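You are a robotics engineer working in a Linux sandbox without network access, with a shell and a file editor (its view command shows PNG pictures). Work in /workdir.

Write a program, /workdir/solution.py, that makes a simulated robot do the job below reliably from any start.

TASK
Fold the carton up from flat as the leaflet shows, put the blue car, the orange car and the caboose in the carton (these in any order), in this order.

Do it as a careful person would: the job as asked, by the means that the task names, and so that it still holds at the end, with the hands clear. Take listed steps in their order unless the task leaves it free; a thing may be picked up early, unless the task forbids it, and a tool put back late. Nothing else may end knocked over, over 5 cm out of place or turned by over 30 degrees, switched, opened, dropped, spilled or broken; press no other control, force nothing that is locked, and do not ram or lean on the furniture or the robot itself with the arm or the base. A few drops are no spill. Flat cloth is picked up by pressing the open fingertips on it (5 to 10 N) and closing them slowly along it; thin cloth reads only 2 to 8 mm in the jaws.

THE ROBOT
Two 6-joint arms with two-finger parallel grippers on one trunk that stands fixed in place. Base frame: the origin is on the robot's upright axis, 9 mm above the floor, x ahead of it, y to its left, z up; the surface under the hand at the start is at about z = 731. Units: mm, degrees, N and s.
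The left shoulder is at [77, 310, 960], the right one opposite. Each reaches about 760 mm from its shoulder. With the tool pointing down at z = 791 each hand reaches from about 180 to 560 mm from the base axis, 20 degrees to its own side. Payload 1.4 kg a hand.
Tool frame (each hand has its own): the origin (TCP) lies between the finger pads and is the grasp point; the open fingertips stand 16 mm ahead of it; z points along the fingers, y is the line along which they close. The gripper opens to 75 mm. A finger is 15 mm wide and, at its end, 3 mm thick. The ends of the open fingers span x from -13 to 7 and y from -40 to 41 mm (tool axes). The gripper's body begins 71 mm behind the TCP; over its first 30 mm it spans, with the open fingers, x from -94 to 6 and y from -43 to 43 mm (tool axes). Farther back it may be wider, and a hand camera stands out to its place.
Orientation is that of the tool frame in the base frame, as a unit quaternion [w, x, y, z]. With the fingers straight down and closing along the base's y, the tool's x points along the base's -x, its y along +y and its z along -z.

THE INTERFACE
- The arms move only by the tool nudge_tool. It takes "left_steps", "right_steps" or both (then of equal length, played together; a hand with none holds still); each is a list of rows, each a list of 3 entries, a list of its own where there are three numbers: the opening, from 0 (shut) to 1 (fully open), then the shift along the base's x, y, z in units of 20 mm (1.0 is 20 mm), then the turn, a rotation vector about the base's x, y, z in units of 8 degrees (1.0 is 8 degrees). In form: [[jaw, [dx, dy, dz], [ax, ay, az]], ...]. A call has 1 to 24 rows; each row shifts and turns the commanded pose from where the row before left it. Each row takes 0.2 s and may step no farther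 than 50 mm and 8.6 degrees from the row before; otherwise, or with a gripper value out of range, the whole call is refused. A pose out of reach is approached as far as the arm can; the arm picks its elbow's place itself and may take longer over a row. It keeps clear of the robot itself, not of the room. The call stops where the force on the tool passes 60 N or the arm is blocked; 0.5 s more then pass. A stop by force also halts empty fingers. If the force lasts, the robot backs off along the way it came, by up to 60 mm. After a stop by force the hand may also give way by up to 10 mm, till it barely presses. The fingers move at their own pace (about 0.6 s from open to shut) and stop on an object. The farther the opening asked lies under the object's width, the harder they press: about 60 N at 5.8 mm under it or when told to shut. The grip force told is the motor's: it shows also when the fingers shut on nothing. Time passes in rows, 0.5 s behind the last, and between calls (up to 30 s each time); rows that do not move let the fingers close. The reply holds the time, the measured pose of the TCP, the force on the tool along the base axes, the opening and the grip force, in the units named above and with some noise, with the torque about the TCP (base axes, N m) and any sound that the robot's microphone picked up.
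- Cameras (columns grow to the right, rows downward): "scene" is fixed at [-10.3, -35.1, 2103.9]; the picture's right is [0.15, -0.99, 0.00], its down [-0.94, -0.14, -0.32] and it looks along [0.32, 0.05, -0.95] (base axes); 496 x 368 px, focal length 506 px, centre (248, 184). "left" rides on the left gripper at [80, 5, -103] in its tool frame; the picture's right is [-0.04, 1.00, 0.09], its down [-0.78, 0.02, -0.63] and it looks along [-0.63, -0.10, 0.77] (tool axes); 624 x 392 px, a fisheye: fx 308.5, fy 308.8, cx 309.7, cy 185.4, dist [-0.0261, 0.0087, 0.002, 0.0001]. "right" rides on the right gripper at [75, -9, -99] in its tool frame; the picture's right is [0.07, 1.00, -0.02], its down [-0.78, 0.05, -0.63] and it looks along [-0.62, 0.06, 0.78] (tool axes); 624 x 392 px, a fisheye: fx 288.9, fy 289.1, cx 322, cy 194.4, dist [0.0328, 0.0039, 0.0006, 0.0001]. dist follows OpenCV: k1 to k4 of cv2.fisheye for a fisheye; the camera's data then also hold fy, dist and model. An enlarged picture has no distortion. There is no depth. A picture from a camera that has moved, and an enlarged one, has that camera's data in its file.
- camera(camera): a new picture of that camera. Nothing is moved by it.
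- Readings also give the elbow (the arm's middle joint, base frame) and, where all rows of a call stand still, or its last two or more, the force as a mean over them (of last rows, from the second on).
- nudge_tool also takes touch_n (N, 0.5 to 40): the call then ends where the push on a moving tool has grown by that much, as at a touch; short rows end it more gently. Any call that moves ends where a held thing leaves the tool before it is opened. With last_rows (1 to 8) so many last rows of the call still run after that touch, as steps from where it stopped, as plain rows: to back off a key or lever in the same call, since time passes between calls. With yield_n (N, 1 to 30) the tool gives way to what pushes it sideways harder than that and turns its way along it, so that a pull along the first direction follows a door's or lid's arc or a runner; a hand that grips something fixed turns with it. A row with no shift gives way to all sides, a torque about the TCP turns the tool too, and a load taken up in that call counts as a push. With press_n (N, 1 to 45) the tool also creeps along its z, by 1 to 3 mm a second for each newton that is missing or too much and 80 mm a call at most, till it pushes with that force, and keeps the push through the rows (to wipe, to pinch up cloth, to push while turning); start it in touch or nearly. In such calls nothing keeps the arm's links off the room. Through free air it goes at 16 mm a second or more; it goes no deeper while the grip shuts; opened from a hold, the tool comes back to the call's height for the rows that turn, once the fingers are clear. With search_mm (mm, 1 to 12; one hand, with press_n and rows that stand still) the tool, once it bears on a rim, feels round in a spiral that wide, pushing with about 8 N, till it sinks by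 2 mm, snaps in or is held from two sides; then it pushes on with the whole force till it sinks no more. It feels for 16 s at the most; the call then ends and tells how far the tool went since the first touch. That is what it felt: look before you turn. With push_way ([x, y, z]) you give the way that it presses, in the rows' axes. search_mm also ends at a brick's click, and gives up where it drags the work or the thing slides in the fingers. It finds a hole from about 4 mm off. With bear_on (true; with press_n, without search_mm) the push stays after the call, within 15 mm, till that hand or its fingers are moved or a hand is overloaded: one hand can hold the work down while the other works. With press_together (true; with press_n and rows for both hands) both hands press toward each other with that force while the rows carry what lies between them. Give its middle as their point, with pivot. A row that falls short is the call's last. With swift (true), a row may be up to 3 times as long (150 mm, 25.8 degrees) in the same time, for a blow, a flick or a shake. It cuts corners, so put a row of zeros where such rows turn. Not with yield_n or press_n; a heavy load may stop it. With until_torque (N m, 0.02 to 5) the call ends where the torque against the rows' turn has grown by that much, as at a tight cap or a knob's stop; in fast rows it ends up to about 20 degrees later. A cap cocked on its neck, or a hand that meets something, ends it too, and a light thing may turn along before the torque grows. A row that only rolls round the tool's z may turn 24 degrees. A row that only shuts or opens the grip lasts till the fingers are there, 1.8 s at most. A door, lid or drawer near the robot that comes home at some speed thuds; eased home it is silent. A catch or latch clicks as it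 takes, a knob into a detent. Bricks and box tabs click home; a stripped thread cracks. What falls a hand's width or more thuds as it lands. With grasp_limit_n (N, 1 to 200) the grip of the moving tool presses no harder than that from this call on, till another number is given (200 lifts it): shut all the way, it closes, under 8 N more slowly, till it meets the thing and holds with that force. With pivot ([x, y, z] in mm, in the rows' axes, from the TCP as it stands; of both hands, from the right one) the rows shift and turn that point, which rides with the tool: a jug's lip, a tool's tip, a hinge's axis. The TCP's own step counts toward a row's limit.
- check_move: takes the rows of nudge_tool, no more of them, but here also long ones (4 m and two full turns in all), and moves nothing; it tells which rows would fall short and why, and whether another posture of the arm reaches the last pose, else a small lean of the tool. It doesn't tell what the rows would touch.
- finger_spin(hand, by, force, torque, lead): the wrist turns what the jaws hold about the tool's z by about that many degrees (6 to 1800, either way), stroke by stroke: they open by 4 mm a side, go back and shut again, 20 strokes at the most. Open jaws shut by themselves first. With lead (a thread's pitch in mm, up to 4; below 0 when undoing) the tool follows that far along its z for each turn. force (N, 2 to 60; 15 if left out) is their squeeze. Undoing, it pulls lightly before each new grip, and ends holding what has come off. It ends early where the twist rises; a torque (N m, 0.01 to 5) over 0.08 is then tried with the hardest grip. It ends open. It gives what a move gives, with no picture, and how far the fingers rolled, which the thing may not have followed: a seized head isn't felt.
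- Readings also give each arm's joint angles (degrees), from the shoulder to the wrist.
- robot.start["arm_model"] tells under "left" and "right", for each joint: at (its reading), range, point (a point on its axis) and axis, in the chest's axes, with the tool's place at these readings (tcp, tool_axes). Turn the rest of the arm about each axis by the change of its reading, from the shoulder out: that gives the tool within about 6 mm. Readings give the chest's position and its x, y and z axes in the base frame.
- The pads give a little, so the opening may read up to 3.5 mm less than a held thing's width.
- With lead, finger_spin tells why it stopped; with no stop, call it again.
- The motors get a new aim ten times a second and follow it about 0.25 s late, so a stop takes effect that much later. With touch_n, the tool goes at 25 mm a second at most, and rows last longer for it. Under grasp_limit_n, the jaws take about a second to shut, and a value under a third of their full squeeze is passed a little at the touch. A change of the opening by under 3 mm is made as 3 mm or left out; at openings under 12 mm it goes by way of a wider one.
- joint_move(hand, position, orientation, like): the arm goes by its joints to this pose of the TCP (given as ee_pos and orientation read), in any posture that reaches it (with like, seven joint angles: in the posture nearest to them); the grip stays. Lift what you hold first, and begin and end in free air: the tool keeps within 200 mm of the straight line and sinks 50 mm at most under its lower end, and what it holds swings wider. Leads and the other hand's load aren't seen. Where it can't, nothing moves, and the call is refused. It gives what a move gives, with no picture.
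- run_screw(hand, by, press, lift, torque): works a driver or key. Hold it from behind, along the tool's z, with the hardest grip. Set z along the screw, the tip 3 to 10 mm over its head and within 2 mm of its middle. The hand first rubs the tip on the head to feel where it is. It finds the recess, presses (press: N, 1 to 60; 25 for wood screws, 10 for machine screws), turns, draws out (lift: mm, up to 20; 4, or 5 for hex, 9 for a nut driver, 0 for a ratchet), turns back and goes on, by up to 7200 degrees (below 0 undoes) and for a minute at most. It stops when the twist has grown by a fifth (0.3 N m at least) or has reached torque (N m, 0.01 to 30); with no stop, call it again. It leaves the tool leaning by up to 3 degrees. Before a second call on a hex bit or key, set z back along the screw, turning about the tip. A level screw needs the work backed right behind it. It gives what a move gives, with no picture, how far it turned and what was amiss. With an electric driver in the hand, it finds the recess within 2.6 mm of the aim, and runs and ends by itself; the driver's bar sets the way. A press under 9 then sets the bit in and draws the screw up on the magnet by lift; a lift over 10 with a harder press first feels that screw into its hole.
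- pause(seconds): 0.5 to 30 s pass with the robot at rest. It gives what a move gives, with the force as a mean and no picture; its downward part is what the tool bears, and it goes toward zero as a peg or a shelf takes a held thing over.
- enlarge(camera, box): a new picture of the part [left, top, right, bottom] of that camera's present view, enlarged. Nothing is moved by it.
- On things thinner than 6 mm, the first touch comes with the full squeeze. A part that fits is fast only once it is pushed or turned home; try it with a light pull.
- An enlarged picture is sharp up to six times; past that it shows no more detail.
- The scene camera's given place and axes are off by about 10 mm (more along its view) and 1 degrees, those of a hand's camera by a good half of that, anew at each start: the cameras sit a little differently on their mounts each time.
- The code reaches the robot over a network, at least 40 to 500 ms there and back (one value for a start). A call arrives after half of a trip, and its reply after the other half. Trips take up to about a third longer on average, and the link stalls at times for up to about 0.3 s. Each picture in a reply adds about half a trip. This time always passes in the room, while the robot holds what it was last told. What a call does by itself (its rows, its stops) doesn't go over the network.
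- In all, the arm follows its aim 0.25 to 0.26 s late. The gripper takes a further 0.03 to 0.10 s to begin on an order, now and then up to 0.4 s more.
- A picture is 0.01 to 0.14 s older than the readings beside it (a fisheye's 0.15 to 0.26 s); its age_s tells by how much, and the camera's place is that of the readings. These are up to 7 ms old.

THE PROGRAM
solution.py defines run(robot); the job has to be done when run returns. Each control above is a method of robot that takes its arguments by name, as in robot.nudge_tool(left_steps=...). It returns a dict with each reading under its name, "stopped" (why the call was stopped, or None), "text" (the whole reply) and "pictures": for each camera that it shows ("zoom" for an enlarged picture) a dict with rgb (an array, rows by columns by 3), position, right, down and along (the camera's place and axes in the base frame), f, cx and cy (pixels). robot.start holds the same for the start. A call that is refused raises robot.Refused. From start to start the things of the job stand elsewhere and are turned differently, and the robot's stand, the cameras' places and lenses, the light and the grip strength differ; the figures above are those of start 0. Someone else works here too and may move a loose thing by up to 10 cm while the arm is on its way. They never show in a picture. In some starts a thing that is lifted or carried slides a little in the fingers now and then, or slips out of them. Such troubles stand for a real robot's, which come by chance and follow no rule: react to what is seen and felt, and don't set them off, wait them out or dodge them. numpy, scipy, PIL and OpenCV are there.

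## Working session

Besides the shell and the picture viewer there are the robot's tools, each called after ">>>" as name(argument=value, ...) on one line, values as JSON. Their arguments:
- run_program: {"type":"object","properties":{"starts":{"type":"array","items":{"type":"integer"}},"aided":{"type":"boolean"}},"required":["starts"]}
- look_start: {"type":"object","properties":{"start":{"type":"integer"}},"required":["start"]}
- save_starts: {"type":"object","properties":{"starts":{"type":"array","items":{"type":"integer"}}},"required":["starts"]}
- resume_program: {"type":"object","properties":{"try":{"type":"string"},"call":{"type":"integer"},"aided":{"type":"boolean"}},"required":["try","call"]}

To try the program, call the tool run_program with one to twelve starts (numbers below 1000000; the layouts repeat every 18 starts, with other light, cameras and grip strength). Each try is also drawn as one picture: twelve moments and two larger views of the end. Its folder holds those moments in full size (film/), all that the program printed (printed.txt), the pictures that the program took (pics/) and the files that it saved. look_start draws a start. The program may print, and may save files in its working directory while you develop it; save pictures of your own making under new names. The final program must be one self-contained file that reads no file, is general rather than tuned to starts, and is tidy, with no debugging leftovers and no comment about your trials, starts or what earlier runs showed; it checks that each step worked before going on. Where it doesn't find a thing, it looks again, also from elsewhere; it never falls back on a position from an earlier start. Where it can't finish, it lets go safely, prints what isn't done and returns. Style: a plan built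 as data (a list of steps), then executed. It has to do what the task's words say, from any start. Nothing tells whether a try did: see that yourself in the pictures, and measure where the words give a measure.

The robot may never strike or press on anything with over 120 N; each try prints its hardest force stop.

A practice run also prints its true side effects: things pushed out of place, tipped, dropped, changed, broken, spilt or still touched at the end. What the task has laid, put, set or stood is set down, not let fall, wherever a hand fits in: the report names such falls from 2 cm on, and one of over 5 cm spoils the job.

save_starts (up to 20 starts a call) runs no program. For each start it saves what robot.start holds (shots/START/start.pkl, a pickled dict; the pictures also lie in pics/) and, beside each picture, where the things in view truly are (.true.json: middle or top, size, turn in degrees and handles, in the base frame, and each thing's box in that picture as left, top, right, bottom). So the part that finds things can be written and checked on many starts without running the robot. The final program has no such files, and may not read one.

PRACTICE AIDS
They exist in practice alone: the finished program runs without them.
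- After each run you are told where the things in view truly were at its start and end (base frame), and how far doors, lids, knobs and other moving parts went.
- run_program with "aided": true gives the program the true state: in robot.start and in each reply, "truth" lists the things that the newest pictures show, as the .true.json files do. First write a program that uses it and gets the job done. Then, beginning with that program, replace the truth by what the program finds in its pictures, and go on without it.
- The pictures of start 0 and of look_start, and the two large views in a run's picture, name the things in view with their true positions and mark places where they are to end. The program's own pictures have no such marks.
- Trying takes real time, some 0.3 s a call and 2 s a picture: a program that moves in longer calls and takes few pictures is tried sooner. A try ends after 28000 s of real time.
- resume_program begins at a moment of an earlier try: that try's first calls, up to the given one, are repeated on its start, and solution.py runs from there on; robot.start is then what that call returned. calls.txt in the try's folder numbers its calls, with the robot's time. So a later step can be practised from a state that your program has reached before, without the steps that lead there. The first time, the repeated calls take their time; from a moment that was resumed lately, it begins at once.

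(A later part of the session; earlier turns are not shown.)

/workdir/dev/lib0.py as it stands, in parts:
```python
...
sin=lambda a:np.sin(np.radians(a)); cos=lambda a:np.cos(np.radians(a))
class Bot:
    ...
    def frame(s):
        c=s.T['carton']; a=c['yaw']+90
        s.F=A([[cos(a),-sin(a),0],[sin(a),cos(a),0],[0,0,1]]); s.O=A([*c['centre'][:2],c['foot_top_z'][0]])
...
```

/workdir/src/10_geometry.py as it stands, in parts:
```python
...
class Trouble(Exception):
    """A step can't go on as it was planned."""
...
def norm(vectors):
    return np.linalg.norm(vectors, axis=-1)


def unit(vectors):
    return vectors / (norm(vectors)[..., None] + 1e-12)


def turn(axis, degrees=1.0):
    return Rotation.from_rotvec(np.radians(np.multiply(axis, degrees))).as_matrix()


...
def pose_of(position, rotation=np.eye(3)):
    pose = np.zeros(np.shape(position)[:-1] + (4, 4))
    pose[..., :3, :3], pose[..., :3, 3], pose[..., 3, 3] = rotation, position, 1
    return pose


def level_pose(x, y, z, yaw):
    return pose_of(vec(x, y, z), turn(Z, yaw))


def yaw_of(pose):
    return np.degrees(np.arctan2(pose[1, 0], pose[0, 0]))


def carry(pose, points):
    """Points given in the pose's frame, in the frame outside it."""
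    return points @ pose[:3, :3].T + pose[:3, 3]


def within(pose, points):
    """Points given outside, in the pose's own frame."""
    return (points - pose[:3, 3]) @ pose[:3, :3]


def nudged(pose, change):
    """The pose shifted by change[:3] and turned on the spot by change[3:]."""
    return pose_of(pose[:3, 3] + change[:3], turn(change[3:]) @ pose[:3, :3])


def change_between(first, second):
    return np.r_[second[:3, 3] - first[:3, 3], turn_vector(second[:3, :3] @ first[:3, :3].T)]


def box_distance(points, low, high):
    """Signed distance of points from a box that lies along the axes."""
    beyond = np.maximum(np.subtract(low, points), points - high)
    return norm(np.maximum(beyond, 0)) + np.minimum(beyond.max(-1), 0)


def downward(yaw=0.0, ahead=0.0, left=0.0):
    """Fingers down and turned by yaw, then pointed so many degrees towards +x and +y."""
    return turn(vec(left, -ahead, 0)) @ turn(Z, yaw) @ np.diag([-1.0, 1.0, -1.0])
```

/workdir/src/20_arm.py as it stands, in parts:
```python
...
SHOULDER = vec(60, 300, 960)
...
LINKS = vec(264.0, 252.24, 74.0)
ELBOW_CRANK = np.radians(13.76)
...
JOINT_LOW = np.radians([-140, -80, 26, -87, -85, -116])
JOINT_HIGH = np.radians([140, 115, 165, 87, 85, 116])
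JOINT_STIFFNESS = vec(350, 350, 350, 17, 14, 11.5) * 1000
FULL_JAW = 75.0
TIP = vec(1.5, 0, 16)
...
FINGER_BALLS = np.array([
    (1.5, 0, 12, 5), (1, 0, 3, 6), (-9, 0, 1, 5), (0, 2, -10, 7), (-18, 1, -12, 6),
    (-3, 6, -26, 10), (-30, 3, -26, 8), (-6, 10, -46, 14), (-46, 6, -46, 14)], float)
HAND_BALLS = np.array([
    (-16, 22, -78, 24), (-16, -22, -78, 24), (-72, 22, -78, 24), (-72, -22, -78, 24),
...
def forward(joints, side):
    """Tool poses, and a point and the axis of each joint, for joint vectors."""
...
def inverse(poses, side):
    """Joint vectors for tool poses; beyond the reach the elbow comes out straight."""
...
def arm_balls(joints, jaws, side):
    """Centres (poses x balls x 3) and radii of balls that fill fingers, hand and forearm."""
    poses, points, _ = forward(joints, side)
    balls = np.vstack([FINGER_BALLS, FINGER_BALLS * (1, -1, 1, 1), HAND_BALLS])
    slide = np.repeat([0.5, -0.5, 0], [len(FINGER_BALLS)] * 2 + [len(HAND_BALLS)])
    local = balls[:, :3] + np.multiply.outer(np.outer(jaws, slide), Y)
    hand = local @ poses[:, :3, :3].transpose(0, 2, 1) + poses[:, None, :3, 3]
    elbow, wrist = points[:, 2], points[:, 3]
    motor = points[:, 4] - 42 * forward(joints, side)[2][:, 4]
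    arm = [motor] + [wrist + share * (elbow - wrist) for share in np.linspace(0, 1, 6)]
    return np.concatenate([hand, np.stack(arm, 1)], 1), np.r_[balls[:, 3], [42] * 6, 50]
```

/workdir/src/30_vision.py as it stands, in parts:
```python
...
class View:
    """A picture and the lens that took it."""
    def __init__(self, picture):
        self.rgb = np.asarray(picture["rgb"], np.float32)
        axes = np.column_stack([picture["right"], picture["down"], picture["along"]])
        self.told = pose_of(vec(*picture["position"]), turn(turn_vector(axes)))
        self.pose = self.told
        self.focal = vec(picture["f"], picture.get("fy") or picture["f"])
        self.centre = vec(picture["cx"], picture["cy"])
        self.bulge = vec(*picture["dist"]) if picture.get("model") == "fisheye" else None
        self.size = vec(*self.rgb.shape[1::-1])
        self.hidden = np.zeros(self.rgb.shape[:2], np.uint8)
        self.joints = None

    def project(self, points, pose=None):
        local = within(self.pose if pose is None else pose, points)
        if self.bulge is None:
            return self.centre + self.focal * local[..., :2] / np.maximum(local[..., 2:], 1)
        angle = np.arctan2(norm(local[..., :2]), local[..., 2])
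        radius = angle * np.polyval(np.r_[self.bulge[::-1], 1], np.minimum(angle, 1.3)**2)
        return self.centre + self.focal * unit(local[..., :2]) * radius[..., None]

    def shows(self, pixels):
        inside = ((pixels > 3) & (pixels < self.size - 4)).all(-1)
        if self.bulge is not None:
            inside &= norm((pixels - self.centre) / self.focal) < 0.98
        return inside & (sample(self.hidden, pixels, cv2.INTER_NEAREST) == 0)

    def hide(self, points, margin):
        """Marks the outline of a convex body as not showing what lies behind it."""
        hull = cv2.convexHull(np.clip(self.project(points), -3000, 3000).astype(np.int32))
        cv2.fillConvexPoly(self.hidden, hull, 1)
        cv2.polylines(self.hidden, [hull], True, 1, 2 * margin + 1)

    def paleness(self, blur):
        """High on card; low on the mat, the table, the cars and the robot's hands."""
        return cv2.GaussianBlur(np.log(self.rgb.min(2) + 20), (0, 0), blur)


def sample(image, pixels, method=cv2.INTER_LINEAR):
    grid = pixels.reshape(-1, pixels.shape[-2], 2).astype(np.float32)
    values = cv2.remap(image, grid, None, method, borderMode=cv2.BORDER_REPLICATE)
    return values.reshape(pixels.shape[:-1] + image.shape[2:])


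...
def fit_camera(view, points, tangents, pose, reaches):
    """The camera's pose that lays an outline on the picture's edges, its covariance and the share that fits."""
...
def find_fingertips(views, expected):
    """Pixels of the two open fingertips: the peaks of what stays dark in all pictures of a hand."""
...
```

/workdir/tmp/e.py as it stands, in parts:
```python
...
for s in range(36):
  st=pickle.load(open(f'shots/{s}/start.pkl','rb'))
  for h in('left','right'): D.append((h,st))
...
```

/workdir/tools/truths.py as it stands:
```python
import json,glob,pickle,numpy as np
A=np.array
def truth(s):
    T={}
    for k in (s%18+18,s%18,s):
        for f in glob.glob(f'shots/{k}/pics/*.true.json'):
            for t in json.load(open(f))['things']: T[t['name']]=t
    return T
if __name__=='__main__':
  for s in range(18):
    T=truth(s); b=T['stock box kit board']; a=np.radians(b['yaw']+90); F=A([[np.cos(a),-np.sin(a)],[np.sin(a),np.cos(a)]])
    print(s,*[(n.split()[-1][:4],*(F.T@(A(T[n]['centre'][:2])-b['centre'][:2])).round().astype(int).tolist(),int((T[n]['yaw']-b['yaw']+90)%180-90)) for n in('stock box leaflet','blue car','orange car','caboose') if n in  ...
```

```bash
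cd /workdir && python3 - <<'E'
s=open('src/20_arm.py').read()
s=s.replace("poses, points, _ = forward(joints, side)","poses, points, axes = forward(joints, side)").replace("42 * forward(joints, side)[2][:, 4]","42 * axes[:, 4]")
s+='''# A waypoint: the tool's true pose, its opening, and the force and torque that it is to exert there.
Way = namedtuple("Way", "pose jaw wrench", defaults=[np.zeros(6)])


def way(frame, point, rotation, jaw, at=TIP, force=(0, 0, 0)):
    """Puts the tool's point `at` on a point, pushing there with a force; all in the given frame."""
    bare = Way(frame @ pose_of(point - rotation @ at, rotation), jaw)
    return pushing(bare, at, frame[:3, :3] @ force)


def pushing(waypoint, at, force):
    lever = waypoint.pose[:3, :3] @ at
    return waypoint._replace(wrench=waypoint.wrench + np.r_[force, np.cross(lever, force)])


def shifted(waypoint, shift):
    return Way(pose_of(waypoint.pose[:3, 3] + shift, waypoint.pose[:3, :3]), waypoint.jaw)


class Hand:
    """One arm: what it reads, what it was told, and how its readings differ from the truth."""

    JOINTS, MOUNT, BASE, SAG = slice(0, 6), slice(6, 12), slice(12, 18), 18
    USUAL_ERRORS = np.r_[np.zeros(18), 2.0]
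    ERROR_SPREAD = vec(1, 1.2, 2, 2.5, 2.5, 3.5, 6, 6, 6, 0.7, 0.7, 0.7, 7, 7, 7, 0.7, 1, 0.5, 1.5)

    def __init__(self, name, side, reply):
        self.name, self.side = name, side
        self.errors = self.USUAL_ERRORS.copy()
        self.read(reply)
        self.command, self.jaw = self.reading, min(self.width, FULL_JAW)

    def read(self, reply):
        w, x, y, z = reply[self.name + "_orientation"]
        self.reading = pose_of(vec(*reply[self.name + "_ee_pos"]), Rotation.from_quat([x, y, z, w]).as_matrix())
        self.joints = inverse(self.reading, self.side)
        self.width = reply[self.name + "_gripper_width"]
        self.squeeze = reply[self.name + "_finger_force"]
        self.force = vec(*reply[self.name + "_wrist_force"])

    def joint_errors(self, joints, errors):
        result = np.zeros_like(joints) + errors[self.JOINTS]
        pitch = np.cumsum(joints[..., 1:4], -1)[..., 1:] - (ELBOW_CRANK, 0)
        result[..., 2] += errors[self.SAG] * (np.sin(pitch) @ LINKS[1:] - 240) / 300
        return np.radians(result)

    def true_pose(self, joints, errors=None):
        errors = self.errors if errors is None else errors
        return nudged(forward(joints + self.joint_errors(joints, errors), self.side)[0], errors[self.BASE])

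    def camera_pose(self, view, errors=None):
        errors = self.errors if errors is None else errors
        return self.true_pose(view.joints, errors) @ nudged(view.mount, errors[self.MOUNT])

    @property
    def pose(self):
        return self.true_pose(self.joints)

    @property
    def here(self):
        return Way(self.pose, self.jaw)

    def solve(self, ways):
        """Joint readings at the waypoints, and the commands that make the soft joints push as asked."""
        poses, base = np.array([w.pose for w in ways]), self.errors[self.BASE]
        joints = inverse(pose_of(poses[:, :3, 3] - base[:3], turn(-base[3:]) @ poses[:, :3, :3]), self.side)
        joints -= self.joint_errors(joints, self.errors)
        tools, points, axes = forward(joints, self.side)
        wrench = np.array([w.wrench for w in ways])[:, None]
        torque = np.cross(tools[:, None, :3, 3] - points, wrench[..., :3]) + wrench[..., 3:]
        return joints, joints + (torque * axes).sum(-1) / JOINT_STIFFNESS


class Rig:
    """The robot: turns waypoints into rows of nudge_tool and takes pictures."""

    ROWS_PER_CALL = 24

    def __init__(self, robot):
        self.robot = robot
        self.left, self.right = Hand("left", 1, robot.start), Hand("right", -1, robot.start)
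        self.hands = [self.left, self.right]
        self.heard = ""

    def other(self, hand):
        return self.right if hand is self.left else self.left

    def rows(self, paths, step, swing):
        """Rows for hands that pass their waypoints together, and the commanded poses after them."""
        poses = {hand: [hand.command, *forward(hand.solve(ways)[1], hand.side)[0]] for hand, ways in paths.items()}
        rows = {hand: [] for hand in paths}
        for k in range(min(map(len, paths.values()))):
            changes = {hand: change_between(*poses[hand][k:k + 2]) for hand in paths}
            count = int(max(max(norm(c[:3]) / step, norm(c[3:]) / swing) for c in changes.values())) + 1
            for hand, change in changes.items():
                jaw = float(np.clip(paths[hand][k].jaw / FULL_JAW, 0, 1))
                rows[hand] += [[jaw, (change[:3] / count / 20).tolist(), (change[3:] / count / 8).tolist()]] * count
        return rows, {hand: poses[hand][-1] for hand in paths}

    def play(self, paths, step=40.0, swing=8.0, **options):
        """Moves through the waypoints, at most step mm and swing degrees in a row."""
        rows, ends = self.rows(paths, step, swing)
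        self.heard = ""
        for first in range(0, max(map(len, rows.values())), self.ROWS_PER_CALL):
            batch = {hand: hand_rows[first:first + self.ROWS_PER_CALL] for hand, hand_rows in rows.items()}
            reply = self.robot.nudge_tool(**{hand.name + "_steps": batch[hand] for hand in batch}, **options)
            self.heard += reply["text"]
            for hand in self.hands:
                hand.read(reply)
            for hand in batch:
                hand.jaw = batch[hand][-1][0] * FULL_JAW
            if reply["stopped"] or "out of reach" in reply["text"]:
                for hand in batch:
                    hand.command = hand.reading
                raise Trouble(reply["stopped"] or "a pose was out of reach")
        for hand, end in ends.items():
            hand.command = end

    def move(self, hand, *ways, **options):
        self.play({hand: ways}, **options)

    def settle(self, hand, goal, tolerance=1.5):
        """In free air: takes out what the soft joints have left of the way to the goal."""
        for _ in range(3):
            hand.command = hand.reading
            if norm(change_between(hand.pose, goal.pose) * (1, 1, 0.5, 1, 1, 0.5)) < tolerance:
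                break
            self.move(hand, goal, goal, step=10)

    def hand_view(self, hand):
        view = View(self.robot.camera(camera=hand.name)["pictures"][hand.name])
        view.joints, view.mount = hand.joints, np.linalg.inv(hand.reading) @ view.told
        view.pose = hand.camera_pose(view)
        for sign in (1, -1):
            view.hide(carry(hand.pose, (FINGER_CORNERS + hand.width / 2 * Y) * (1, sign, 1)), 12)
        view.hide(carry(hand.pose, PALM_CORNERS), 12)
        return view

    def scene_view(self):
        return View(self.robot.camera(camera="scene")["pictures"]["scene"])


'''
s=s.replace("HAND_BALLS = np","""FINGER_CORNERS = np.array([
    (7, 0, 16), (7, 3, 16), (-4, 0, 16), (-4, 3, 16), (7, 7, -6), (-26, 4, -6), (7, 23, -44), (-64, 0, -44),
    (7, 23, -71), (7, 0, -71), (-85, 0, -71)], float)
PALM_CORNERS = np.array(list(product((-94, 6), (-50, 0, 50), (-62, -90))), float)
HAND_BALLS = np""",1)
open('src/20_arm.py','w').write(s)
s=open('src/30_vision.py').read().replace("self.joints = None","self.joints = self.mount = None"); open('src/30_vision.py','w').write(s)
E
cat > src/40_carton.py <<'E'
# ---------------------------------------------------------------- the carton

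CARD = 3.0
WALL_HINGE, WALL_EDGE = 81.5, 142.6
EAR_HINGE = 107.3
SIDE_HINGE, TOP_HINGE, INNER_HINGE, SIDE_EDGE = 110.8, 171.9, 178.5, 236.9
WALL_HEIGHT = WALL_EDGE - WALL_HINGE
BOARD_HALF = vec(155, 400)
BOARD_THICKNESS = 9.0

# A panel is named by its kind and by the signs of x and y where it lies on the blank.
Panel = namedtuple("Panel", "kind x y")
FLOOR = Panel("floor", 0, 0)
WALLS = [Panel("wall", x, 0) for x in (-1, 1)]
EARS = [Panel("ear", x, y) for y in (1, -1) for x in (-1, 1)]
OUTERS = [Panel("outer", 0, y) for y in (-1, 1)]
INNERS = [Panel("inner", 0, y) for y in (1, -1)]
OUTLINES = {
    "floor": [(81.5, -110.8), (81.5, 110.8), (-81.5, 110.8), (-81.5, -110.8)],
    "wall": [(81.5, -107.3), (142.6, -107.3), (142.6, 107.3), (81.5, 107.3)],
    "ear": [(140.3, 107.3), (136.9, 159), (125, 184.3), (89, 184.3), (85, 180), (85, 107.3)],
    "outer": [(83, 110.8), (83, 171.9), (-83, 171.9), (-83, 110.8)],
    "inner": [(79.1, 178.5), (75.8, 236.9), (-75.8, 236.9), (-79.1, 178.5)],
}
# Cut edges of a quarter of the flat blank, with the card on their left.
CUT_EDGES = [
    ((142.6, 0), (142.6, 105)), ((140.1, 112), (137.1, 156)), ((135.5, 162), (126.4, 181)),
    ((122, 184.3), (91, 184.3)), ((79.1, 178), (75.9, 234)), ((74, 236.9), (61, 236.9)),
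    ((24, 236.9), (0, 236.9)), ((28, 106.7), (58, 106.7)), ((58, 101.9), (28, 101.9))]


def along(start, end, spacing):
    count = max(1, round(norm(end - start) / spacing))
    return start + np.outer((np.arange(count) + 0.5) / count, end - start)


def blank_outline():
    """Points on the upper cut edges of the flat blank, and the edges' directions there."""
    points, tangents = [], []
    for (start, end), x, y in product(CUT_EDGES, (1, -1), (1, -1)):
        start, end = vec(*start, CARD) * (x, y, 1), vec(*end, CARD) * (x, y, 1)
        points.append(along(start, end, 5))
        tangents.append(np.tile(unit(end - start) * x * y, (len(points[-1]), 1)))
    return np.vstack(points), np.vstack(tangents)


def hinged(outward, distance, angle):
    """Folds what lies beyond a crease upwards."""
    pivot = outward * distance + CARD / 2 * Z
    rotation = turn(np.cross(outward, Z), angle)
    return pose_of(pivot - rotation @ pivot, rotation)


def panel_pose(panel, folds):
    """Takes a panel from its place on the flat blank to where the folds put it."""
    x, y = panel.x * X, panel.y * Y
    if panel.kind == "wall":
        return hinged(x, WALL_HINGE, folds[panel])
    if panel.kind == "ear":
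        return panel_pose(Panel("wall", panel.x, 0), folds) @ hinged(y, EAR_HINGE, folds[panel])
    if panel.kind == "outer":
        return hinged(y, SIDE_HINGE, folds[panel])
    if panel.kind == "inner":
        roll = hinged(y, TOP_HINGE, folds[panel] / 2) @ hinged(y, INNER_HINGE, folds[panel] / 2)
        return panel_pose(Panel("outer", 0, panel.y), folds) @ roll
    return np.eye(4)


def flat_corners(panel, height=CARD / 2):
    return np.array([(x * (panel.x or 1), y * (panel.y or 1), height) for x, y in OUTLINES[panel.kind]])


def rim_points(panels, folds):
    """Points along the rims of panels, in the carton's frame."""
    rims = []
    for panel in panels:
        corners = carry(panel_pose(panel, folds), flat_corners(panel))
        rims += [along(start, end, 9) for start, end in zip(corners, corners[1:])]
    return np.vstack(rims)


def facing(panel):
    """The carton's frame turned so that x leads from this wall towards the middle."""
    return level_pose(0, 0, 0, np.degrees(np.arctan2(-panel.y, -panel.x)))


def sprung_back(angle):
    """Where a crease comes to rest after it was bent this far."""
    return max(0.0, 0.56 * angle - 5)


def crease_torque(angle, length):
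    """N mm that bend a crease of this length so far for the first time."""
    return 0.021 * length * (angle - sprung_back(angle))


E
cat > src/50_space.py <<'E'
# ---------------------------------------------------------------- room to move

Car = namedtuple("Car", "pose size")
BEAM = vec(-200, -440, 0), vec(165, 440, 861)
TRUNK = vec(-200, -190, 0), vec(70, 190, 2000)
FINGER_COUNT = 2 * len(FINGER_BALLS)
HAND_COUNT = FINGER_COUNT + len(HAND_BALLS)
TRAVEL_HEIGHT = 165.0


class Space:
    """What is known of the things on the table, and how much room they leave the arms."""

    def __init__(self, carton, board):
        self.carton, self.board = carton, board
        self.folds = {panel: 0.0 for panel in WALLS + EARS + OUTERS + INNERS}
        self.cars = {}

    def card_points(self, without=(), folds=None):
        folds = folds or self.folds
        return carry(self.carton, rim_points([panel for panel in folds if panel not in without], folds))

    def margins(self, hand, ways, card=None):
        """For each waypoint the mm left before a joint's end, the robot's body, the room, a car or the card."""
        joints, commands = hand.solve(ways)
        jaws = [w.jaw for w in ways]
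        gaps = []
        for posture in (commands, joints):
            centres, radii = arm_balls(posture, jaws, hand.side)
            gaps.append(np.degrees(np.minimum(posture - JOINT_LOW, JOINT_HIGH - posture)) * (3, 3, 1, 3, 3, 3))
            gaps += [box_distance(centres, *box) - radii for box in (BEAM, TRUNK)]
        for side in (1, -1):
            gaps.append((norm(centres - SHOULDER * (1, side, 1)) - radii - 75)[:, :HAND_COUNT + 2])
        x, y, z = np.moveaxis(within(self.board, centres), -1, 0)
        leaflet = np.maximum(np.maximum((178 - x) * cos(30) + z * sin(30), z - 285), np.abs(y) - 270)
        gaps += [leaflet - radii, 545 - np.abs(y) - radii, (z - radii - 5)[:, FINGER_COUNT:]]
        for car in self.cars.values():
            gaps.append(box_distance(within(car.pose, centres), -car.size / 2, car.size / 2) - radii)
        if card is not None:
            nearest = cdist(centres[:, :HAND_COUNT].reshape(-1, 3), card).min(1)
            gaps.append(nearest.reshape(len(ways), -1) - radii[:HAND_COUNT])
        return np.min([gap.min(1) for gap in gaps], 0)

    def rank(self, options, card=None, enough=15.0):
        """The options that have room, best first: their cost grows as the room gets tight."""
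        ranked = []
        for hand in {option.hand for option in options}:
            own = [option for option in options if option.hand is hand]
            margins = self.margins(hand, [w for option in own for w in option.ways], card)
            least = np.minimum.reduceat(margins, np.cumsum([0] + [len(option.ways) for option in own[:-1]]))
            ranked += [option._replace(cost=option.cost + 40 * max(0, 1 - room / enough)**2)
                       for option, room in zip(own, least) if room > 0]
        return sorted(ranked, key=lambda option: option.cost)

    def raised(self, hand, low):
        """A waypoint at travelling height over the given one, drawn in as far as the reach needs."""
        rise = max(0.0, self.board[2, 3] + TRAVEL_HEIGHT - low.pose[2, 3])
        inward = unit((SHOULDER * (1, hand.side, 1) - low.pose[:3, 3]) * (1, 1, 0))
        options = []
        for pull, tip in product((0, 20, -20, 45, -45, 80, 120), (0, 10, 20, 35)):
            pose = nudged(low.pose, np.r_[rise * Z + pull * inward, tip * np.cross(Z, inward)])
            options.append(Option(abs(pull) / 2 + tip, hand, [Way(pose, low.jaw)]))
        return best(self.rank(options), "no room to lift the hand").ways[0]


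# One way of doing a thing: what speaks against it, who does it, its waypoints, and what else was chosen.
Option = namedtuple("Option", "cost hand ways choice", defaults=[None])


def best(options, complaint):
    if not options:
        raise Trouble(complaint)
    return min(options, key=lambda option: option.cost)


def swept(hand, ways):
    """Balls that fill the arm at these waypoints, where it is and where it is commanded to be."""
    centres, radii = arm_balls(np.vstack(hand.solve(ways)), [w.jaw for w in ways] * 2, hand.side)
    return centres.reshape(-1, 3), np.tile(radii, len(centres))


def gap_between(first, second):
    return (cdist(first[0], second[0]) - first[1][:, None] - second[1]).min() - 12


def joint_path(hand, first, last):
    """Waypoints along the straight line between two postures."""
    ends = hand.solve([first, last])[0]
    count = int(np.degrees(np.abs(ends[1] - ends[0]).max()) / 12) + 2
    return [Way(hand.true_pose(joints), last.jaw) for joints in np.linspace(*ends, count)[1:-1]] + [last]


def line_path(first, last, spacing=35):
    change = change_between(first.pose, last.pose)
    shares = np.linspace(0, 1, int(norm(change[:3]) / spacing) + 2)[1:]
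    return [Way(nudged(first.pose, change * share), last.jaw) for share in shares]


class Mover:
    """Takes the hands from place to place through free air."""

    def __init__(self, rig, space):
        self.rig, self.space = rig, space

    def route(self, hand, goal):
        """Up, across and down to the goal."""
        start, end = self.space.raised(hand, hand.here), self.space.raised(hand, goal)
        detours = [[]] + [[Way(pose_of(vec(x, hand.side * 200, 960), downward()), goal.jaw)] for x in (300, 360)]
        for detour in detours:
            stops = [start, *detour, end]
            across = [w for pair in zip(stops, stops[1:]) for w in joint_path(hand, *pair)]
            if self.space.margins(hand, across, self.space.card_points()).min() > -3:
                return line_path(hand.here, start) + across + line_path(end, goal)
        raise Trouble("no free way for the %s hand" % hand.name)

    def make_room(self, hand, balls):
        """Takes the hand out of the way of the other arm's balls, if it is in their way."""
        if gap_between(swept(hand, [hand.here]), balls) > 20:
            return
        standing = swept(self.rig.other(hand), [self.rig.other(hand).here])
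        rests = [Option(-y / 10 + abs(x - 270) / 10, hand, [Way(pose_of(vec(x, hand.side * y, 950), downward()), hand.jaw)])
                 for x, y in product((230, 270, 320), range(180, 441, 20))]
        for rest in self.space.rank(rests):
            if gap_between(swept(hand, rest.ways), balls) > 5:
                path = self.route(hand, rest.ways[0])
                if gap_between(swept(hand, path), standing) > -8:
                    return self.rig.move(hand, *path)
        raise Trouble("the %s hand can't get out of the way" % hand.name)

    def travel(self, hand, goal, then=(), settle=True):
        """Goes to the goal, with the other hand clear of the way there and of the waypoints that follow."""
        path = self.route(hand, goal)
        self.make_room(self.rig.other(hand), swept(hand, path + list(then)))
        self.rig.move(hand, *path)
        if settle:
            self.rig.settle(hand, goal)


E
```

```text
(no output)
```

```bash
cd /workdir && cat >> src/30_vision.py <<'E'
def greenness(view):
    """About 1 on the cutting mat and 0 elsewhere."""
    red, green, blue = np.moveaxis(np.log(cv2.GaussianBlur(view.rgb, (0, 0), 1) + 6) - view.tint, -1, 0)
    return np.clip((green - red - 0.08) / 0.14, 0, 1) * (green > blue - 0.08)


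def match_outline(views, images, frame, outline, span, yaws, cell):
    """The level pose near a frame at which the images are high inside an outline and low around it."""
    edge = int((norm(outline).max() + 8 * cell) / cell)
    half = edge + int(span / cell)
    x, y = np.meshgrid(*[np.arange(-half, half + 1) * cell] * 2)
    ground = carry(frame, np.dstack([x, y, 0 * x]))
    total = np.zeros(x.shape, np.float32)
    for view, image in zip(views, images):
        pixels = view.project(ground)
        seen = view.shows(pixels).astype(np.float32)
        flat = sample(image.astype(np.float32), pixels) * seen
        around = cv2.GaussianBlur(flat, (0, 0), 3) / (cv2.GaussianBlur(seen, (0, 0), 3) + 1e-3)
        total += np.tanh((flat - around) * 6) * seen
    found = []
    for yaw in yaws:
        shape = np.zeros((2 * edge + 1,) * 2, np.uint8)
        corners = outline @ turn(Z, yaw)[:2, :2].T / cell + edge
        cv2.fillPoly(shape, [np.round(corners * 16).astype(np.int32)], 255, cv2.LINE_AA, 4)
        shape = shape.astype(np.float32)
        shape -= cv2.GaussianBlur(shape, (0, 0), 3)
        _, score, _, place = cv2.minMaxLoc(cv2.matchTemplate(total, shape / np.abs(shape).sum(), cv2.TM_CCORR))
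        found.append((score, *((vec(*place) + edge - half) * cell), 0, yaw))
    score, *place = max(found)
    return frame @ level_pose(*place), score


E
python3 - <<'E'
s=open('/workdir/src/30_vision.py').read().replace("        self.joints = self.mount = None","        self.tint = np.zeros(3, np.float32)\n        self.joints = self.mount = None")
s=s.replace('''    def paleness(self, blur):''','''    def take_white(self, points):
        """Takes the picture's colour cast from points that lie on plain card."""
        pixels = self.project(points)
        colours = np.log(sample(self.rgb, pixels)[self.shows(pixels)] + 6)
        if len(colours) > 10:
            palest = colours[colours.min(1) >= np.median(colours.min(1))]
            self.tint = np.median(palest - palest.mean(1, keepdims=True), 0)

    def paleness(self, blur):''')
open('/workdir/src/30_vision.py','w').write(s)
s=open('/workdir/src/40_carton.py').read()
s=s.replace('''def hinged(''','''def blank_shape():
    quarter = vec((142.6, 107.3), (136.9, 159), (125, 184.3), (79, 184.3), (75.8, 236.9))
    half = np.vstack([quarter, quarter[::-1] * (-1, 1)])
    return np.vstack([half, -half])


def hinged(''')
open('/workdir/src/40_carton.py','w').write(s)
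E
cat > tools/env.py <<'E'
import glob,pickle,sys,json,time
sys.path.insert(0,'tools')
for _f in sorted(glob.glob('src/*.py')): exec(compile(open(_f).read(),_f,'exec'))
np.set_printoptions(suppress=True,precision=1,linewidth=170)
from truths import truth
def tpose(t,top=0): return level_pose(*t['centre'][:2],t['foot_top_z'][top],t['yaw']+90)
E
cat > tmp/h.py <<'E'
exec(open('tools/env.py').read())
for s in list(range(36))+[39,40]:
    st=pickle.load(open(f'shots/{s}/start.pkl','rb')); T=truth(s); v=View(st['pictures']['scene']); t=time.time()
    for n,sd in(('left',1),('right',-1)):
        h=Hand(n,sd,st); c,r=arm_balls(h.joints[None],[75],sd)
        for p,rr in zip(c[0],r): cv2.circle(v.hidden,tuple(np.clip(v.project(p),-3000,3000).astype(int)),int((rr+15)*v.focal[0]/norm(p-v.pose[:3,3])),1,-1)
    C,sc=match_outline([v],[v.paleness(.7)-.4*greenness(v)],level_pose(400,50,750,0),blank_shape(),300,np.arange(-48,49,3),5)
    v.take_white(carry(C,np.array(list(product(range(-100,101,20),range(-140,141,20),[3])))))
    B,sb=match_outline([v],[greenness(v)],C,vec((1,1),(-1,1),(-1,-1),(1,-1))*(BOARD_HALF-5),100,np.arange(-30,31,1.5),5)
    print(s,'%.2f %.2f'%(sc,sb),change_between(tpose(T['carton']),C)[[0,1,5]],change_between(tpose(T['stock box kit board'],1),B)[[0,1,5]],v.tint*100,'%.1f'%(time.time()-t))
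E
python3 tmp/h.py
```

```text
0 0.40 0.23 [ 23. -12.   0.] [ 21.5 -19.7   1. ] [-3.  5. -2.] 0.1
1 0.55 0.30 [  7. -11.  -1.] [ 6.1 -9.  -0.5] [-0.7  3.2 -2.4] 0.1
2 0.38 0.24 [ 5. -1. -1.] [-2.9 18.5  0. ] [ 1.   1.9 -2.9] 0.1
3 0.42 0.29 [28.  1. -1.] [33.  3. -0.] [ 1.9  3.6 -5.6] 0.1
4 0.23 0.05 [397.  97.  -7.] [345.2  46.7 -37. ] [ 4.9 -0.3 -4.6] 0.1
5 0.23 0.12 [ 25. -27.   0.] [ 16.  -16.3  -0.5] [ 5.   0.5 -5.5] 0.1
6 0.48 0.33 [13.  6.  0.] [13.3 11.   1.5] [ 13.4   0.5 -13.9] 0.1
7 0.44 0.22 [-4. 16.  1.] [-5.7 47.8  2. ] [-6.3  1.9  4.3] 0.1
8 0.28 0.22 [2. 9. 0.] [-0.5  3.1 -0. ] [ 2.5  3.3 -5.7] 0.1
9 0.29 0.18 [21. -6.  1.] [16. 88.  2.] [-6.6  3.4  3.2] 0.1
10 0.31 0.30 [ 6. -4.  1.] [ 9.7 -7.   1. ] [  9.2   1.8 -11. ] 0.1
11 0.47 0.32 [ 6. 25.  1.] [ 2.  25.   0.5] [ 4.1 -1.7 -2.3] 0.1
12 0.28 0.21 [-11.  14.   0.] [-8.9 10.5  2.5] [ 4.   3.5 -7.8] 0.1
13 0.28 0.27 [ 11. -17.   2.] [ 6.6 -7.6 -0. ] [-1.1  1.5 -0.4] 0.1
14 0.42 0.36 [40. 27.  1.] [39. 23.  0.] [ 9.9 -0.5 -9.4] 0.1
15 0.21 0.21 [ 1. -2.  0.] [ -7.5 -10.7  -0. ] [ 12.6  -0.3 -12.4] 0.1
16 0.56 0.28 [ 0. -6.  0.] [-5.3 10.  -0.5] [ 6.5  0.8 -7.3] 0.1
17 0.22 0.19 [-13.  25.   1.] [-16.8  24.7   0. ] [-0.8  4.1 -3.3] 0.1
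18 0.27 0.18 [-27.   3.   0.] [-38.2   0.8  -0.5] [  5.9   5.4 -11.2] 0.1
19 0.42 0.38 [-23.  -1.  -1.] [-23.9   1.   -0.5] [ 6.2 -3.2 -3.1] 0.1
20 0.39 0.23 [  5. -26.  -1.] [  8. -24.   0.] [ 14.4  -1.6 -12.7] 0.1
21 0.44 0.30 [-2. 16. -1.] [ 1.  22.6 -0. ] [ 3.7  1.1 -4.8] 0.1
22 0.23 0.15 [-18.  -3.  -1.] [-40.3  30.1   0.5] [ 4.8  4.7 -9.5] 0.1
23 0.18 0.10 [ 5. -2.  0.] [ 3.   0.  -0.5] [ 13.6  -0.3 -13.3] 0.1
24 0.23 0.16 [3. 1. 0.] [ 3.3  6.  -1.5] [ 6.8  0.5 -7.3] 0.1
25 0.20 0.21 [ -4. -34.   1.] [ -8.  -27.6   0.5] [ 2.4  6.3 -8.7] 0.1
26 0.48 0.29 [-13. -11.   0.] [-15.5 -16.9  -0. ] [ 2.  -2.  -0.1] 0.1
27 0.27 0.14 [-9.  4.  1.] [-4.  18.   0.5] [ 7.8 -1.2 -6.6] 0.1
28 0.47 0.22 [-4.  1.  1.] [-4.2 18.2 -0.5] [-1.3  2.2 -0.9] 0.1
29 0.43 0.21 [-14.  35.   0.] [-31.2  29.9  -1. ] [ 7.8 -0.3 -7.5] 0.1
30 0.29 0.25 [14.  4.  0.] [12.5  9.9 -0.5] [ 5.1  3.5 -8.6] 0.1
31 0.36 0.26 [ 6.  3. -1.] [ 4.2 -7.9  0. ] [ 2.2  0.  -2.2] 0.1
32 0.41 0.40 [10.  7.  1.] [9. 3. 0.] [ 6.3  0.1 -6.5] 0.1
33 0.40 0.30 [ 11. -12.   0.] [  7.5 -21.    1.5] [ 1.1  2.9 -3.9] 0.1
34 0.27 0.10 [-10.  -1.   0.] [-25.7  48.8   1. ] [ 3.3  6.2 -9.6] 0.1
35 0.29 0.22 [-18. -20.   1.] [-21.8 -20.3   1.5] [ 0.1  1.1 -1.3] 0.1
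39 0.50 0.32 [-7. -4. -1.] [-2. -2. -0.] [ 4.1  2.7 -7. ] 0.1
40 0.22 0.05 [387. 137.  -7.] [364.2  33.9 -37. ] [ 8.   1.3 -9.4] 0.1
```

```bash
cd /workdir && cat >> tools/env.py <<'E'
class Fake:
    def __init__(s,st): s.start=st
    def camera(s,camera): return s.start
def start(s): return pickle.load(open(f'shots/{s}/start.pkl','rb'))
E
cat > tmp/h.py <<'E'
exec(open('tools/env.py').read())
for s in list(range(36))+[39,40]:
    T=truth(s); rig=Rig(Fake(start(s))); o=''
    for v in (rig.scene_view(),*map(rig.hand_view,rig.hands)):
        C,sc=match_outline([v],[.4*v.paleness(.7)-.4*greenness(v)],level_pose(400,50,750,0),blank_shape(),230,np.arange(-48,49,3),5)
        P,cov,sh=fit_camera(v,*blank_outline(),np.linalg.inv(C)@v.pose,(14,10,6,3,2) if v.bulge is not None else (4,3,2))
        o+=' | %.2f %.2f %s'%(sc,sh,change_between(tpose(T['carton']),C)[[0,1,5]].astype(int))
    print(s,o)
E
python3 tmp/h.py
```

```text
0  | 0.36 0.85 [ 23 -12   0] | 0.29 1.00 [53 23  3] | 0.21 1.00 [ 8  3 -3]
1  | 0.46 0.96 [  7 -11  -1] | 0.34 0.94 [ 2 19  4] | 0.30 0.98 [ 2  9 -1]
2  | 0.29 0.79 [ 5 -1 -1] | 0.18 1.00 [ 0  4 -4] | 0.09 0.29 [230  24 -67]
3  | 0.32 0.87 [28  1 -1] | 0.25 0.99 [-22  16   2] | 0.13 1.00 [18  1 -1]
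4  | 0.17 0.51 [-18  -8  -1] | 0.19 0.98 [-3 17 -1] | 0.24 0.96 [-3  2 -1]
5  | 0.26 0.68 [ 25 -27   0] | 0.20 0.96 [  0 -32  -3] | 0.33 1.00 [  5 -12   3]
6  | 0.31 0.98 [13  6  0] | 0.24 1.00 [-2 -4  9] | 0.22 0.99 [18 21 -6]
7  | 0.33 0.99 [ 1 16  1] | 0.33 1.00 [1 1 1] | 0.39 1.00 [ 1 -4  1]
8  | 0.22 0.81 [2 9 0] | 0.25 0.99 [-8  4  0] | 0.32 0.99 [12  4 -2]
9  | 0.22 0.68 [21 -6  0] | 0.20 0.95 [ 6 -1  0] | 0.32 1.00 [ 6 14  0]
10  | 0.30 0.73 [ 6 -4  0] | 0.24 1.00 [ 6 16  0] | 0.19 0.97 [  1 -34   7]
11  | 0.38 0.75 [ 6 25  1] | 0.25 1.00 [  1 -35  -2] | 0.25 0.99 [ 41 -20  -4]
12  | 0.21 0.60 [-11  14   0] | 0.26 1.00 [-1 -6  2] | 0.16 1.00 [-21   9   0]
13  | 0.25 0.76 [ 11 -17   0] | 0.29 0.99 [  1 -12   1] | 0.33 0.98 [  6 -17   0]
14  | 0.28 0.87 [40 27  0] | 0.25 0.99 [-5 -8 -2] | 0.12 1.00 [-25   2   3]
15  | 0.22 0.57 [ 1 -2  0] | 0.17 1.00 [-9 13  0] | 0.29 1.00 [ 6 -2 -3]
16  | 0.44 0.95 [ 0 -6  0] | 0.25 0.97 [-20  24  -6] | 0.17 1.00 [25 19 -2]
17  | 0.32 0.60 [-13  25   1] | 0.21 0.96 [ 2  5 -1] | 0.30 0.98 [12 25  1]
18  | 0.22 0.70 [-27   3   0] | 0.24 1.00 [  8 -12   6] | 0.20 0.99 [-7  3 -3]
19  | 0.29 0.83 [-23  -1  -1] | 0.22 0.93 [ 12 -16   4] | 0.15 0.95 [27 19 -4]
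20  | 0.26 0.92 [  5 -26  -1] | 0.29 0.98 [-5  9 -1] | 0.11 0.54 [-20 -36  10]
21  | 0.38 0.96 [-2 16 -1] | 0.21 0.98 [-17   6   2] | 0.13 1.00 [  3 -14  -1]
22  | 0.24 0.64 [-13  -8  -1] | 0.15 1.00 [-3  7 -1] | 0.12 0.97 [-8  7  1]
23  | 0.18 0.66 [ 5 -7  0] | 0.24 1.00 [ 15 -32  -3] | 0.18 1.00 [15  3  0]
24  | 0.24 0.70 [3 1 0] | 0.28 0.99 [3 6 6] | 0.21 1.00 [13 21 -6]
25  | 0.23 0.65 [ -4 -29   1] | 0.32 1.00 [11 -9 -1] | 0.35 1.00 [1 6 1]
26  | 0.44 0.87 [-13 -11   0] | 0.19 0.99 [-18   4   0] | 0.31 0.98 [17 -1 -2]
27  | 0.26 0.84 [-9  9  0] | 0.24 1.00 [ 1 14 -2] | 0.31 1.00 [ 1 14  0]
28  | 0.36 1.00 [-4  1  0] | 0.23 0.99 [-14  11   0] | 0.31 0.99 [-19 -14   7]
29  | 0.35 1.00 [-14  35   0] | 0.22 1.00 [-44   0  -5] | 0.29 1.00 [ 26 -15  -5]
30  | 0.30 0.66 [14  9  0] | 0.19 0.97 [9 4 2] | 0.21 1.00 [-21  -6   2]
31  | 0.34 0.81 [6 8 0] | 0.21 1.00 [ 11 -22   1] | 0.34 0.98 [ -9 -12   0]
32  | 0.32 0.90 [10  7  0] | 0.19 0.99 [-10   7  -2] | 0.22 0.99 [-5 -8  0]
33  | 0.31 0.88 [ 11 -12   0] | 0.16 0.99 [ 1 13 -3] | 0.19 0.95 [ 11 -52   0]
34  | 0.30 0.68 [-10  -1   0] | 0.20 1.00 [-10  29  -6] | 0.25 0.96 [ 0 24  0]
35  | 0.24 0.77 [-18 -20   1] | 0.30 1.00 [  2 -10  -1] | 0.36 0.98 [12 25  1]
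39  | 0.38 0.88 [-7 -4 -1] | 0.18 0.98 [-7 11  2] | 0.16 0.97 [ 8 -4 -1]
40  | 0.16 0.55 [ -3 -23   1] | 0.16 1.00 [-18  12  -1] | 0.22 0.96 [2 2 1]
```

```bash
cd /workdir && cat > src/60_eyes.py <<'E'
# ---------------------------------------------------------------- looking

TABLE_MIDDLE = level_pose(400, 50, 750, 0)
FINGERTIPS = vec((6.8, 39.8, 15.7), (6.8, -39.8, 15.7))
# A camera's pose in the frame of the flat blank, as fitted to one of its pictures.
Sighting = namedtuple("Sighting", "view pose covariance")


def sight_blank(view, guess, span, yaws):
    image = 0.4 * (view.paleness(0.7) - greenness(view))
    carton, _ = match_outline([view], [image], guess, blank_shape(), span, yaws, 5)
    reaches = (4, 3, 2) if view.bulge is None else (14, 10, 6, 3, 2)
    pose, covariance, share = fit_camera(view, *blank_outline(), np.linalg.inv(carton) @ view.pose, reaches)
    return Sighting(view, pose, covariance) if share > (0.5 if view.bulge is None else 0.75) else None


class Eyes:
    """Finds the things, and learns from the flat blank how far each arm's readings are off."""

    def __init__(self, rig, space, mover):
        self.rig, self.space, self.mover = rig, space, mover
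        self.random = np.random.default_rng(0)
        self.lenses = {hand: rig.hand_view(hand) for hand in rig.hands}
        self.views = []

    def viewpoints(self, hand, targets, distances=(220, 340)):
        """Poses from which the hand's camera sees much of the target points."""
        lens, options = self.lenses[hand], []
        for _ in range(500):
            yaw, ahead, left, distance, right, up = self.random.uniform(
                (-100, -25, -25, distances[0], -0.5, 0), (100, 35, 25, distances[1], 0.5, 0.5))
            pose = pose_of(np.zeros(3), downward(yaw, ahead, left))
            pose[:3, 3] = targets.mean(0) - carry(pose @ lens.mount, distance * unit(vec(right, -up, 1)))
            camera = pose @ lens.mount
            if pose[2, 3] < self.space.board[2, 3] + 70:
                continue
            lines = np.linspace(targets, camera[:3, 3], 8)
            free = (box_distance(lines, *BEAM) > -10).all(0)
            share = (lens.shows(lens.project(targets, camera)) & free).mean()
            steepness = unit(camera[:3, 3] - targets.mean(0))[2]
            options.append(Option(100 * (1 - share) + 60 * (1 - steepness), hand, [Way(pose, FULL_JAW)], share))
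        return self.space.rank(options, self.space.card_points(), enough=50)

    def look_from(self, option):
        self.mover.travel(option.hand, option.ways[0], settle=False)
        self.rig.move(option.hand, *option.ways * 2)
        return self.rig.hand_view(option.hand)

    def find_board(self, views):
        plain = carry(self.space.carton, np.array(list(product(range(-100, 101, 20), range(-140, 141, 20), [CARD]))))
        for view in views:
            view.take_white(plain)
        mat, images = vec((1, 1), (-1, 1), (-1, -1), (1, -1)) * (BOARD_HALF - 5), list(map(greenness, views))
        rough, _ = match_outline(views, images, self.space.carton, mat, 110, np.arange(-30, 31, 1.5), 5)
        self.space.board, _ = match_outline(views, images, rough, mat, 30, np.arange(-2, 2.1, 0.4), 2.5)

    def calibrate(self, sightings):
        """Fits the blank's place and both arms' errors to the sightings of each hand."""
        tips = {}
        for hand, own in sightings.items():
            if len(own) > 1:
                views = [sighting.view for sighting in own]
                tips[hand] = find_fingertips(views, views[0].project(FINGERTIPS, views[0].mount))

        def misses(values):
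            to_blank, result = np.linalg.inv(level_pose(*values[:4])), []
            for hand, errors in zip(self.rig.hands, np.split(values[4:], 2)):
                result.append((errors - Hand.USUAL_ERRORS) / Hand.ERROR_SPREAD)
                for view, pose, covariance in sightings[hand]:
                    spread = np.linalg.cholesky(covariance + np.diag([0.6] * 3 + [0.15] * 3)**2)
                    result.append(np.linalg.solve(spread, change_between(pose, to_blank @ hand.camera_pose(view, errors))))
                if tips.get(hand) is not None:
                    seen = view.project(FINGERTIPS, nudged(view.mount, errors[Hand.MOUNT]))
                    result.append(2 * (seen - tips[hand]).ravel())
            return np.concatenate(result)

        place = np.r_[self.space.carton[:3, 3], yaw_of(self.space.carton)]
        values = least_squares(misses, np.r_[place, self.rig.left.errors, self.rig.right.errors]).x
        self.space.carton = level_pose(*values[:4])
        self.rig.left.errors, self.rig.right.errors = np.split(values[4:], 2)

    def survey(self):
        sightings = {hand: [] for hand in self.rig.hands}
        scene = sight_blank(self.rig.scene_view(), TABLE_MIDDLE, 230, np.arange(-48, 49, 3))
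        for hand, view in self.lenses.items():
            sightings[hand] += filter(None, [sight_blank(view, TABLE_MIDDLE, 230, np.arange(-48, 49, 3))])

        def update():
            self.calibrate(sightings)
            every = [s for own in sightings.values() for s in own] + [scene] * (scene is not None)
            for sighting in every:
                sighting.view.pose = self.space.carton @ sighting.pose
            self.views = [sighting.view for sighting in every]
            self.find_board(self.views)

        update()
        for hand in self.rig.hands:
            options = self.viewpoints(hand, carry(self.space.carton, blank_outline()[0][::6]))[:60]
            postures = hand.solve([option.ways[0] for option in options])[0]
            visited = [self.lenses[hand].joints]
            while len(sightings[hand]) < 6 and len(visited) < 10:
                novelty = cdist(postures, visited, w=(3, 3, 3, 2, 2, 0.5)).min(1)
                pick = np.argmax(60 * novelty - [option.cost for option in options])
                visited.append(postures[pick])
                view = self.look_from(options[pick])
                sightings[hand] += filter(None, [sight_blank(view, self.space.carton, 130, np.arange(-21, 22, 3))])
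        update()


E
cat > src/70_folding.py <<'E'
# ---------------------------------------------------------------- folding

HOLD_FORCE = 30.0


def pad(rotation, jaw, inner):
    """The lowest point of the pad that lies towards (inner = 1) or away from (-1) the frame's +x."""
    return TIP + vec(-5.5 * np.tanh(8 * rotation[2, 0]), inner * np.sign(rotation[0, 1]) * jaw / 2, 0)


def across_crease(yaw, lean, tilt=0.0):
    """Jaws closing along the frame's x, leaning along the crease, the hand tilted inwards over it."""
    return turn(Y, tilt) @ turn(X, lean) @ downward(yaw)


def ray(angle):
    """Along a panel that has been folded this far, in the frame that faces it."""
    return vec(-cos(angle), 0, sin(angle))


class Folder:
    """Bends the carton's creases."""

    def __init__(self, rig, space, mover):
        self.rig, self.space, self.mover = rig, space, mover

    def lift_edge(self, panel, grip=8, angle=30, bear=8):
        """One fingertip pins the card while the other squeezes the panel's edge; tilting the hand prises it up."""
        rig, space = self.rig, self.space
        frame = space.carton @ facing(panel)
        edge, width = (WALL_EDGE, 90) if panel.x else (SIDE_EDGE, 66)
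        options = []
        for hand, y, yaw, lean in product(rig.hands, np.linspace(-width, width, 7), (90, -90), range(-40, 41, 10)):
            rotation = across_crease(yaw, lean, -2.3)
            pin = pad(rotation, FULL_JAW, 1)
            landed = way(frame, vec(-edge - 4, y, 0), rotation, FULL_JAW, pad(rotation, FULL_JAW, -1))
            tilted = way(frame, within(frame, carry(landed.pose, pin)), turn(Y, angle) @ rotation, 65, pin, -22 * Z)
            rim = BOARD_HALF[0] - abs(within(space.board, carry(frame, vec(-edge, y, 0)))[0])
            cost = abs(lean) / 2 + abs(y) / 15 + 4 * max(0, 13 - abs(rim))
            options.append(Option(cost, hand, [shifted(landed, 12 * Z), pushing(landed, TIP, -20 * Z), tilted]))
        choice = best(space.rank(options, space.card_points([p for p in space.folds if space.folds[p] < 30])), "no room at the edge")
        hand, (hover, landed, _) = choice.hand, choice.ways
        self.mover.travel(hand, hover, choice.ways)
        rig.move(hand, landed, step=3)
        DBG('land', hand, frame, -1)
        rotation = frame[:3, :3].T @ hand.pose[:3, :3]
        pinned = pushing(shifted(hand.here, 2 * frame[:3, 0]), pad(rotation, 75, 1), -20 * Z)
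        pinned = pushing(pinned, pad(rotation, 75, -1), -bear * Z)
        rig.move(hand, pinned, *[pinned._replace(jaw=55)] * 3, grasp_limit_n=grip)
        DBG('close', hand, frame, -1)
        rotation = frame[:3, :3].T @ hand.pose[:3, :3]
        pin, hook = pad(rotation, hand.width + 3, 1), pad(rotation, hand.width, -1)
        pivot = within(frame, carry(hand.pose, pin))
        rig.move(hand, *[pushing(way(frame, pivot, turn(Y, tilt) @ rotation, 55, pin, -20 * Z), hook, 3 * Z)
                         for tilt in np.linspace(0, angle, 6)[1:]])
        DBG('tilt', hand, frame, -1)
        held = hand.width > 60
        free = shifted(hand.here, 4 * Z)._replace(jaw=FULL_JAW)
        rig.move(hand, free, free, shifted(free, 30 * Z), grasp_limit_n=200)
        DBG('rel', hand, frame, -1)
        return held

    def holds(self, hand, card):
        """Ways for a hand to press the floor down, clear of the given card points."""
        options = []
        for x, y, yaw, ahead, left in product(
                (-40, -15, 15, 40), (-25, 0, 25, 50, 75), (-60, -30, 0, 30, 60), (-10, 0, 12, 24, 36), (0, 12, 24, 36)):
            rotation = downward(yaw, ahead, -hand.side * left)
            pressed = way(self.space.carton, vec(x, hand.side * y, CARD), rotation, 0, force=-HOLD_FORCE * Z)
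            options.append(Option(np.hypot(ahead, left) / 2 + np.hypot(x, y) / 10 + abs(yaw) / 30, hand, [pressed]))
        return self.space.rank(options, card, enough=10)

    def with_hold(self, options, moving, **pace):
        """Plays the best of the options while the other hand pins the floor and pushes against it."""
        rig, space = self.rig, self.space
        card = np.vstack([space.card_points()] + [carry(space.carton, points) for points in moving])
        holds = {hand: self.holds(rig.other(hand), card) for hand in {option.hand for option in options}}
        pairs = []
        for work in options[:40]:
            balls = swept(work.hand, work.ways[::2])
            for hold in holds[work.hand]:
                if pairs and work.cost + hold.cost > best(pairs, "").cost:
                    break
                gap = gap_between(balls, swept(hold.hand, hold.ways))
                if gap > 0:
                    pairs.append(Option(work.cost + hold.cost + max(0, 10 - gap), None, None, (work, hold)))
        work, hold = best(pairs, "no room for both hands").choice
        print('  work', work.hand.name, work.choice, '%.0f' % work.cost, 'hold', within(space.carton, carry(hold.ways[0].pose, TIP)), '%.0f' % hold.cost)
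        self.mover.travel(hold.hand, shifted(hold.ways[0], 10 * Z), hold.ways)
        rig.move(hold.hand, pushing(shifted(hold.ways[0], 0), TIP, -15 * Z), step=4)
        pinned = pushing(hold.hand.here, TIP, -HOLD_FORCE * Z)
        rig.move(work.hand, *self.mover.route(work.hand, work.ways[0]))
        rig.settle(work.hand, work.ways[0])
        rig.move(hold.hand, pinned)
        pinned = pushing(hold.hand.here, TIP, -HOLD_FORCE * Z)
        DBG('hold', hold.hand, space.carton, 0)
        against = [pushing(pinned, TIP, -0.7 * w.wrench[:3] * (1, 1, 0)) for w in work.ways]
        for a, b in SPLIT(len(against)):
            rig.play({work.hand: work.ways[a:b], hold.hand: against[a:b]}, **pace)
            DBG('w%d' % b, work.hand, space.carton, 0, work.ways[b - 1])
        rig.move(hold.hand, shifted(pinned, 4 * Z), shifted(pinned, 20 * Z))

    def raise_wall(self, wall, farthest=150):
        """A pad takes the lifted edge and sweeps the wall far past upright, since it springs back."""
        space = self.space
        frame, start = space.carton @ facing(wall), space.folds[wall]
        options = []
        for hand, y, yaw, lean, tilt in product(self.rig.hands, (-85, -50, 0, 50, 85), (90, -90), range(-40, 41, 10), range(-20, 21, 10)):
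            rotation, jaw, crease = across_crease(yaw, lean, tilt), 34, vec(-WALL_HINGE, y, CARD / 2)
            at = pad(rotation, jaw, -1)
            lowest = 2.5 + max(0, jaw * sin(start * 0 - tilt) + CARD + (WALL_HEIGHT - jaw) * sin(start)) * 0
            ways = []
            options.append(None)
        return


E
cat > build.sh <<'E'
#!/bin/bash
cat src/*.py "$@" > solution.py
E
chmod +x build.sh
```

```text
(no output)
```

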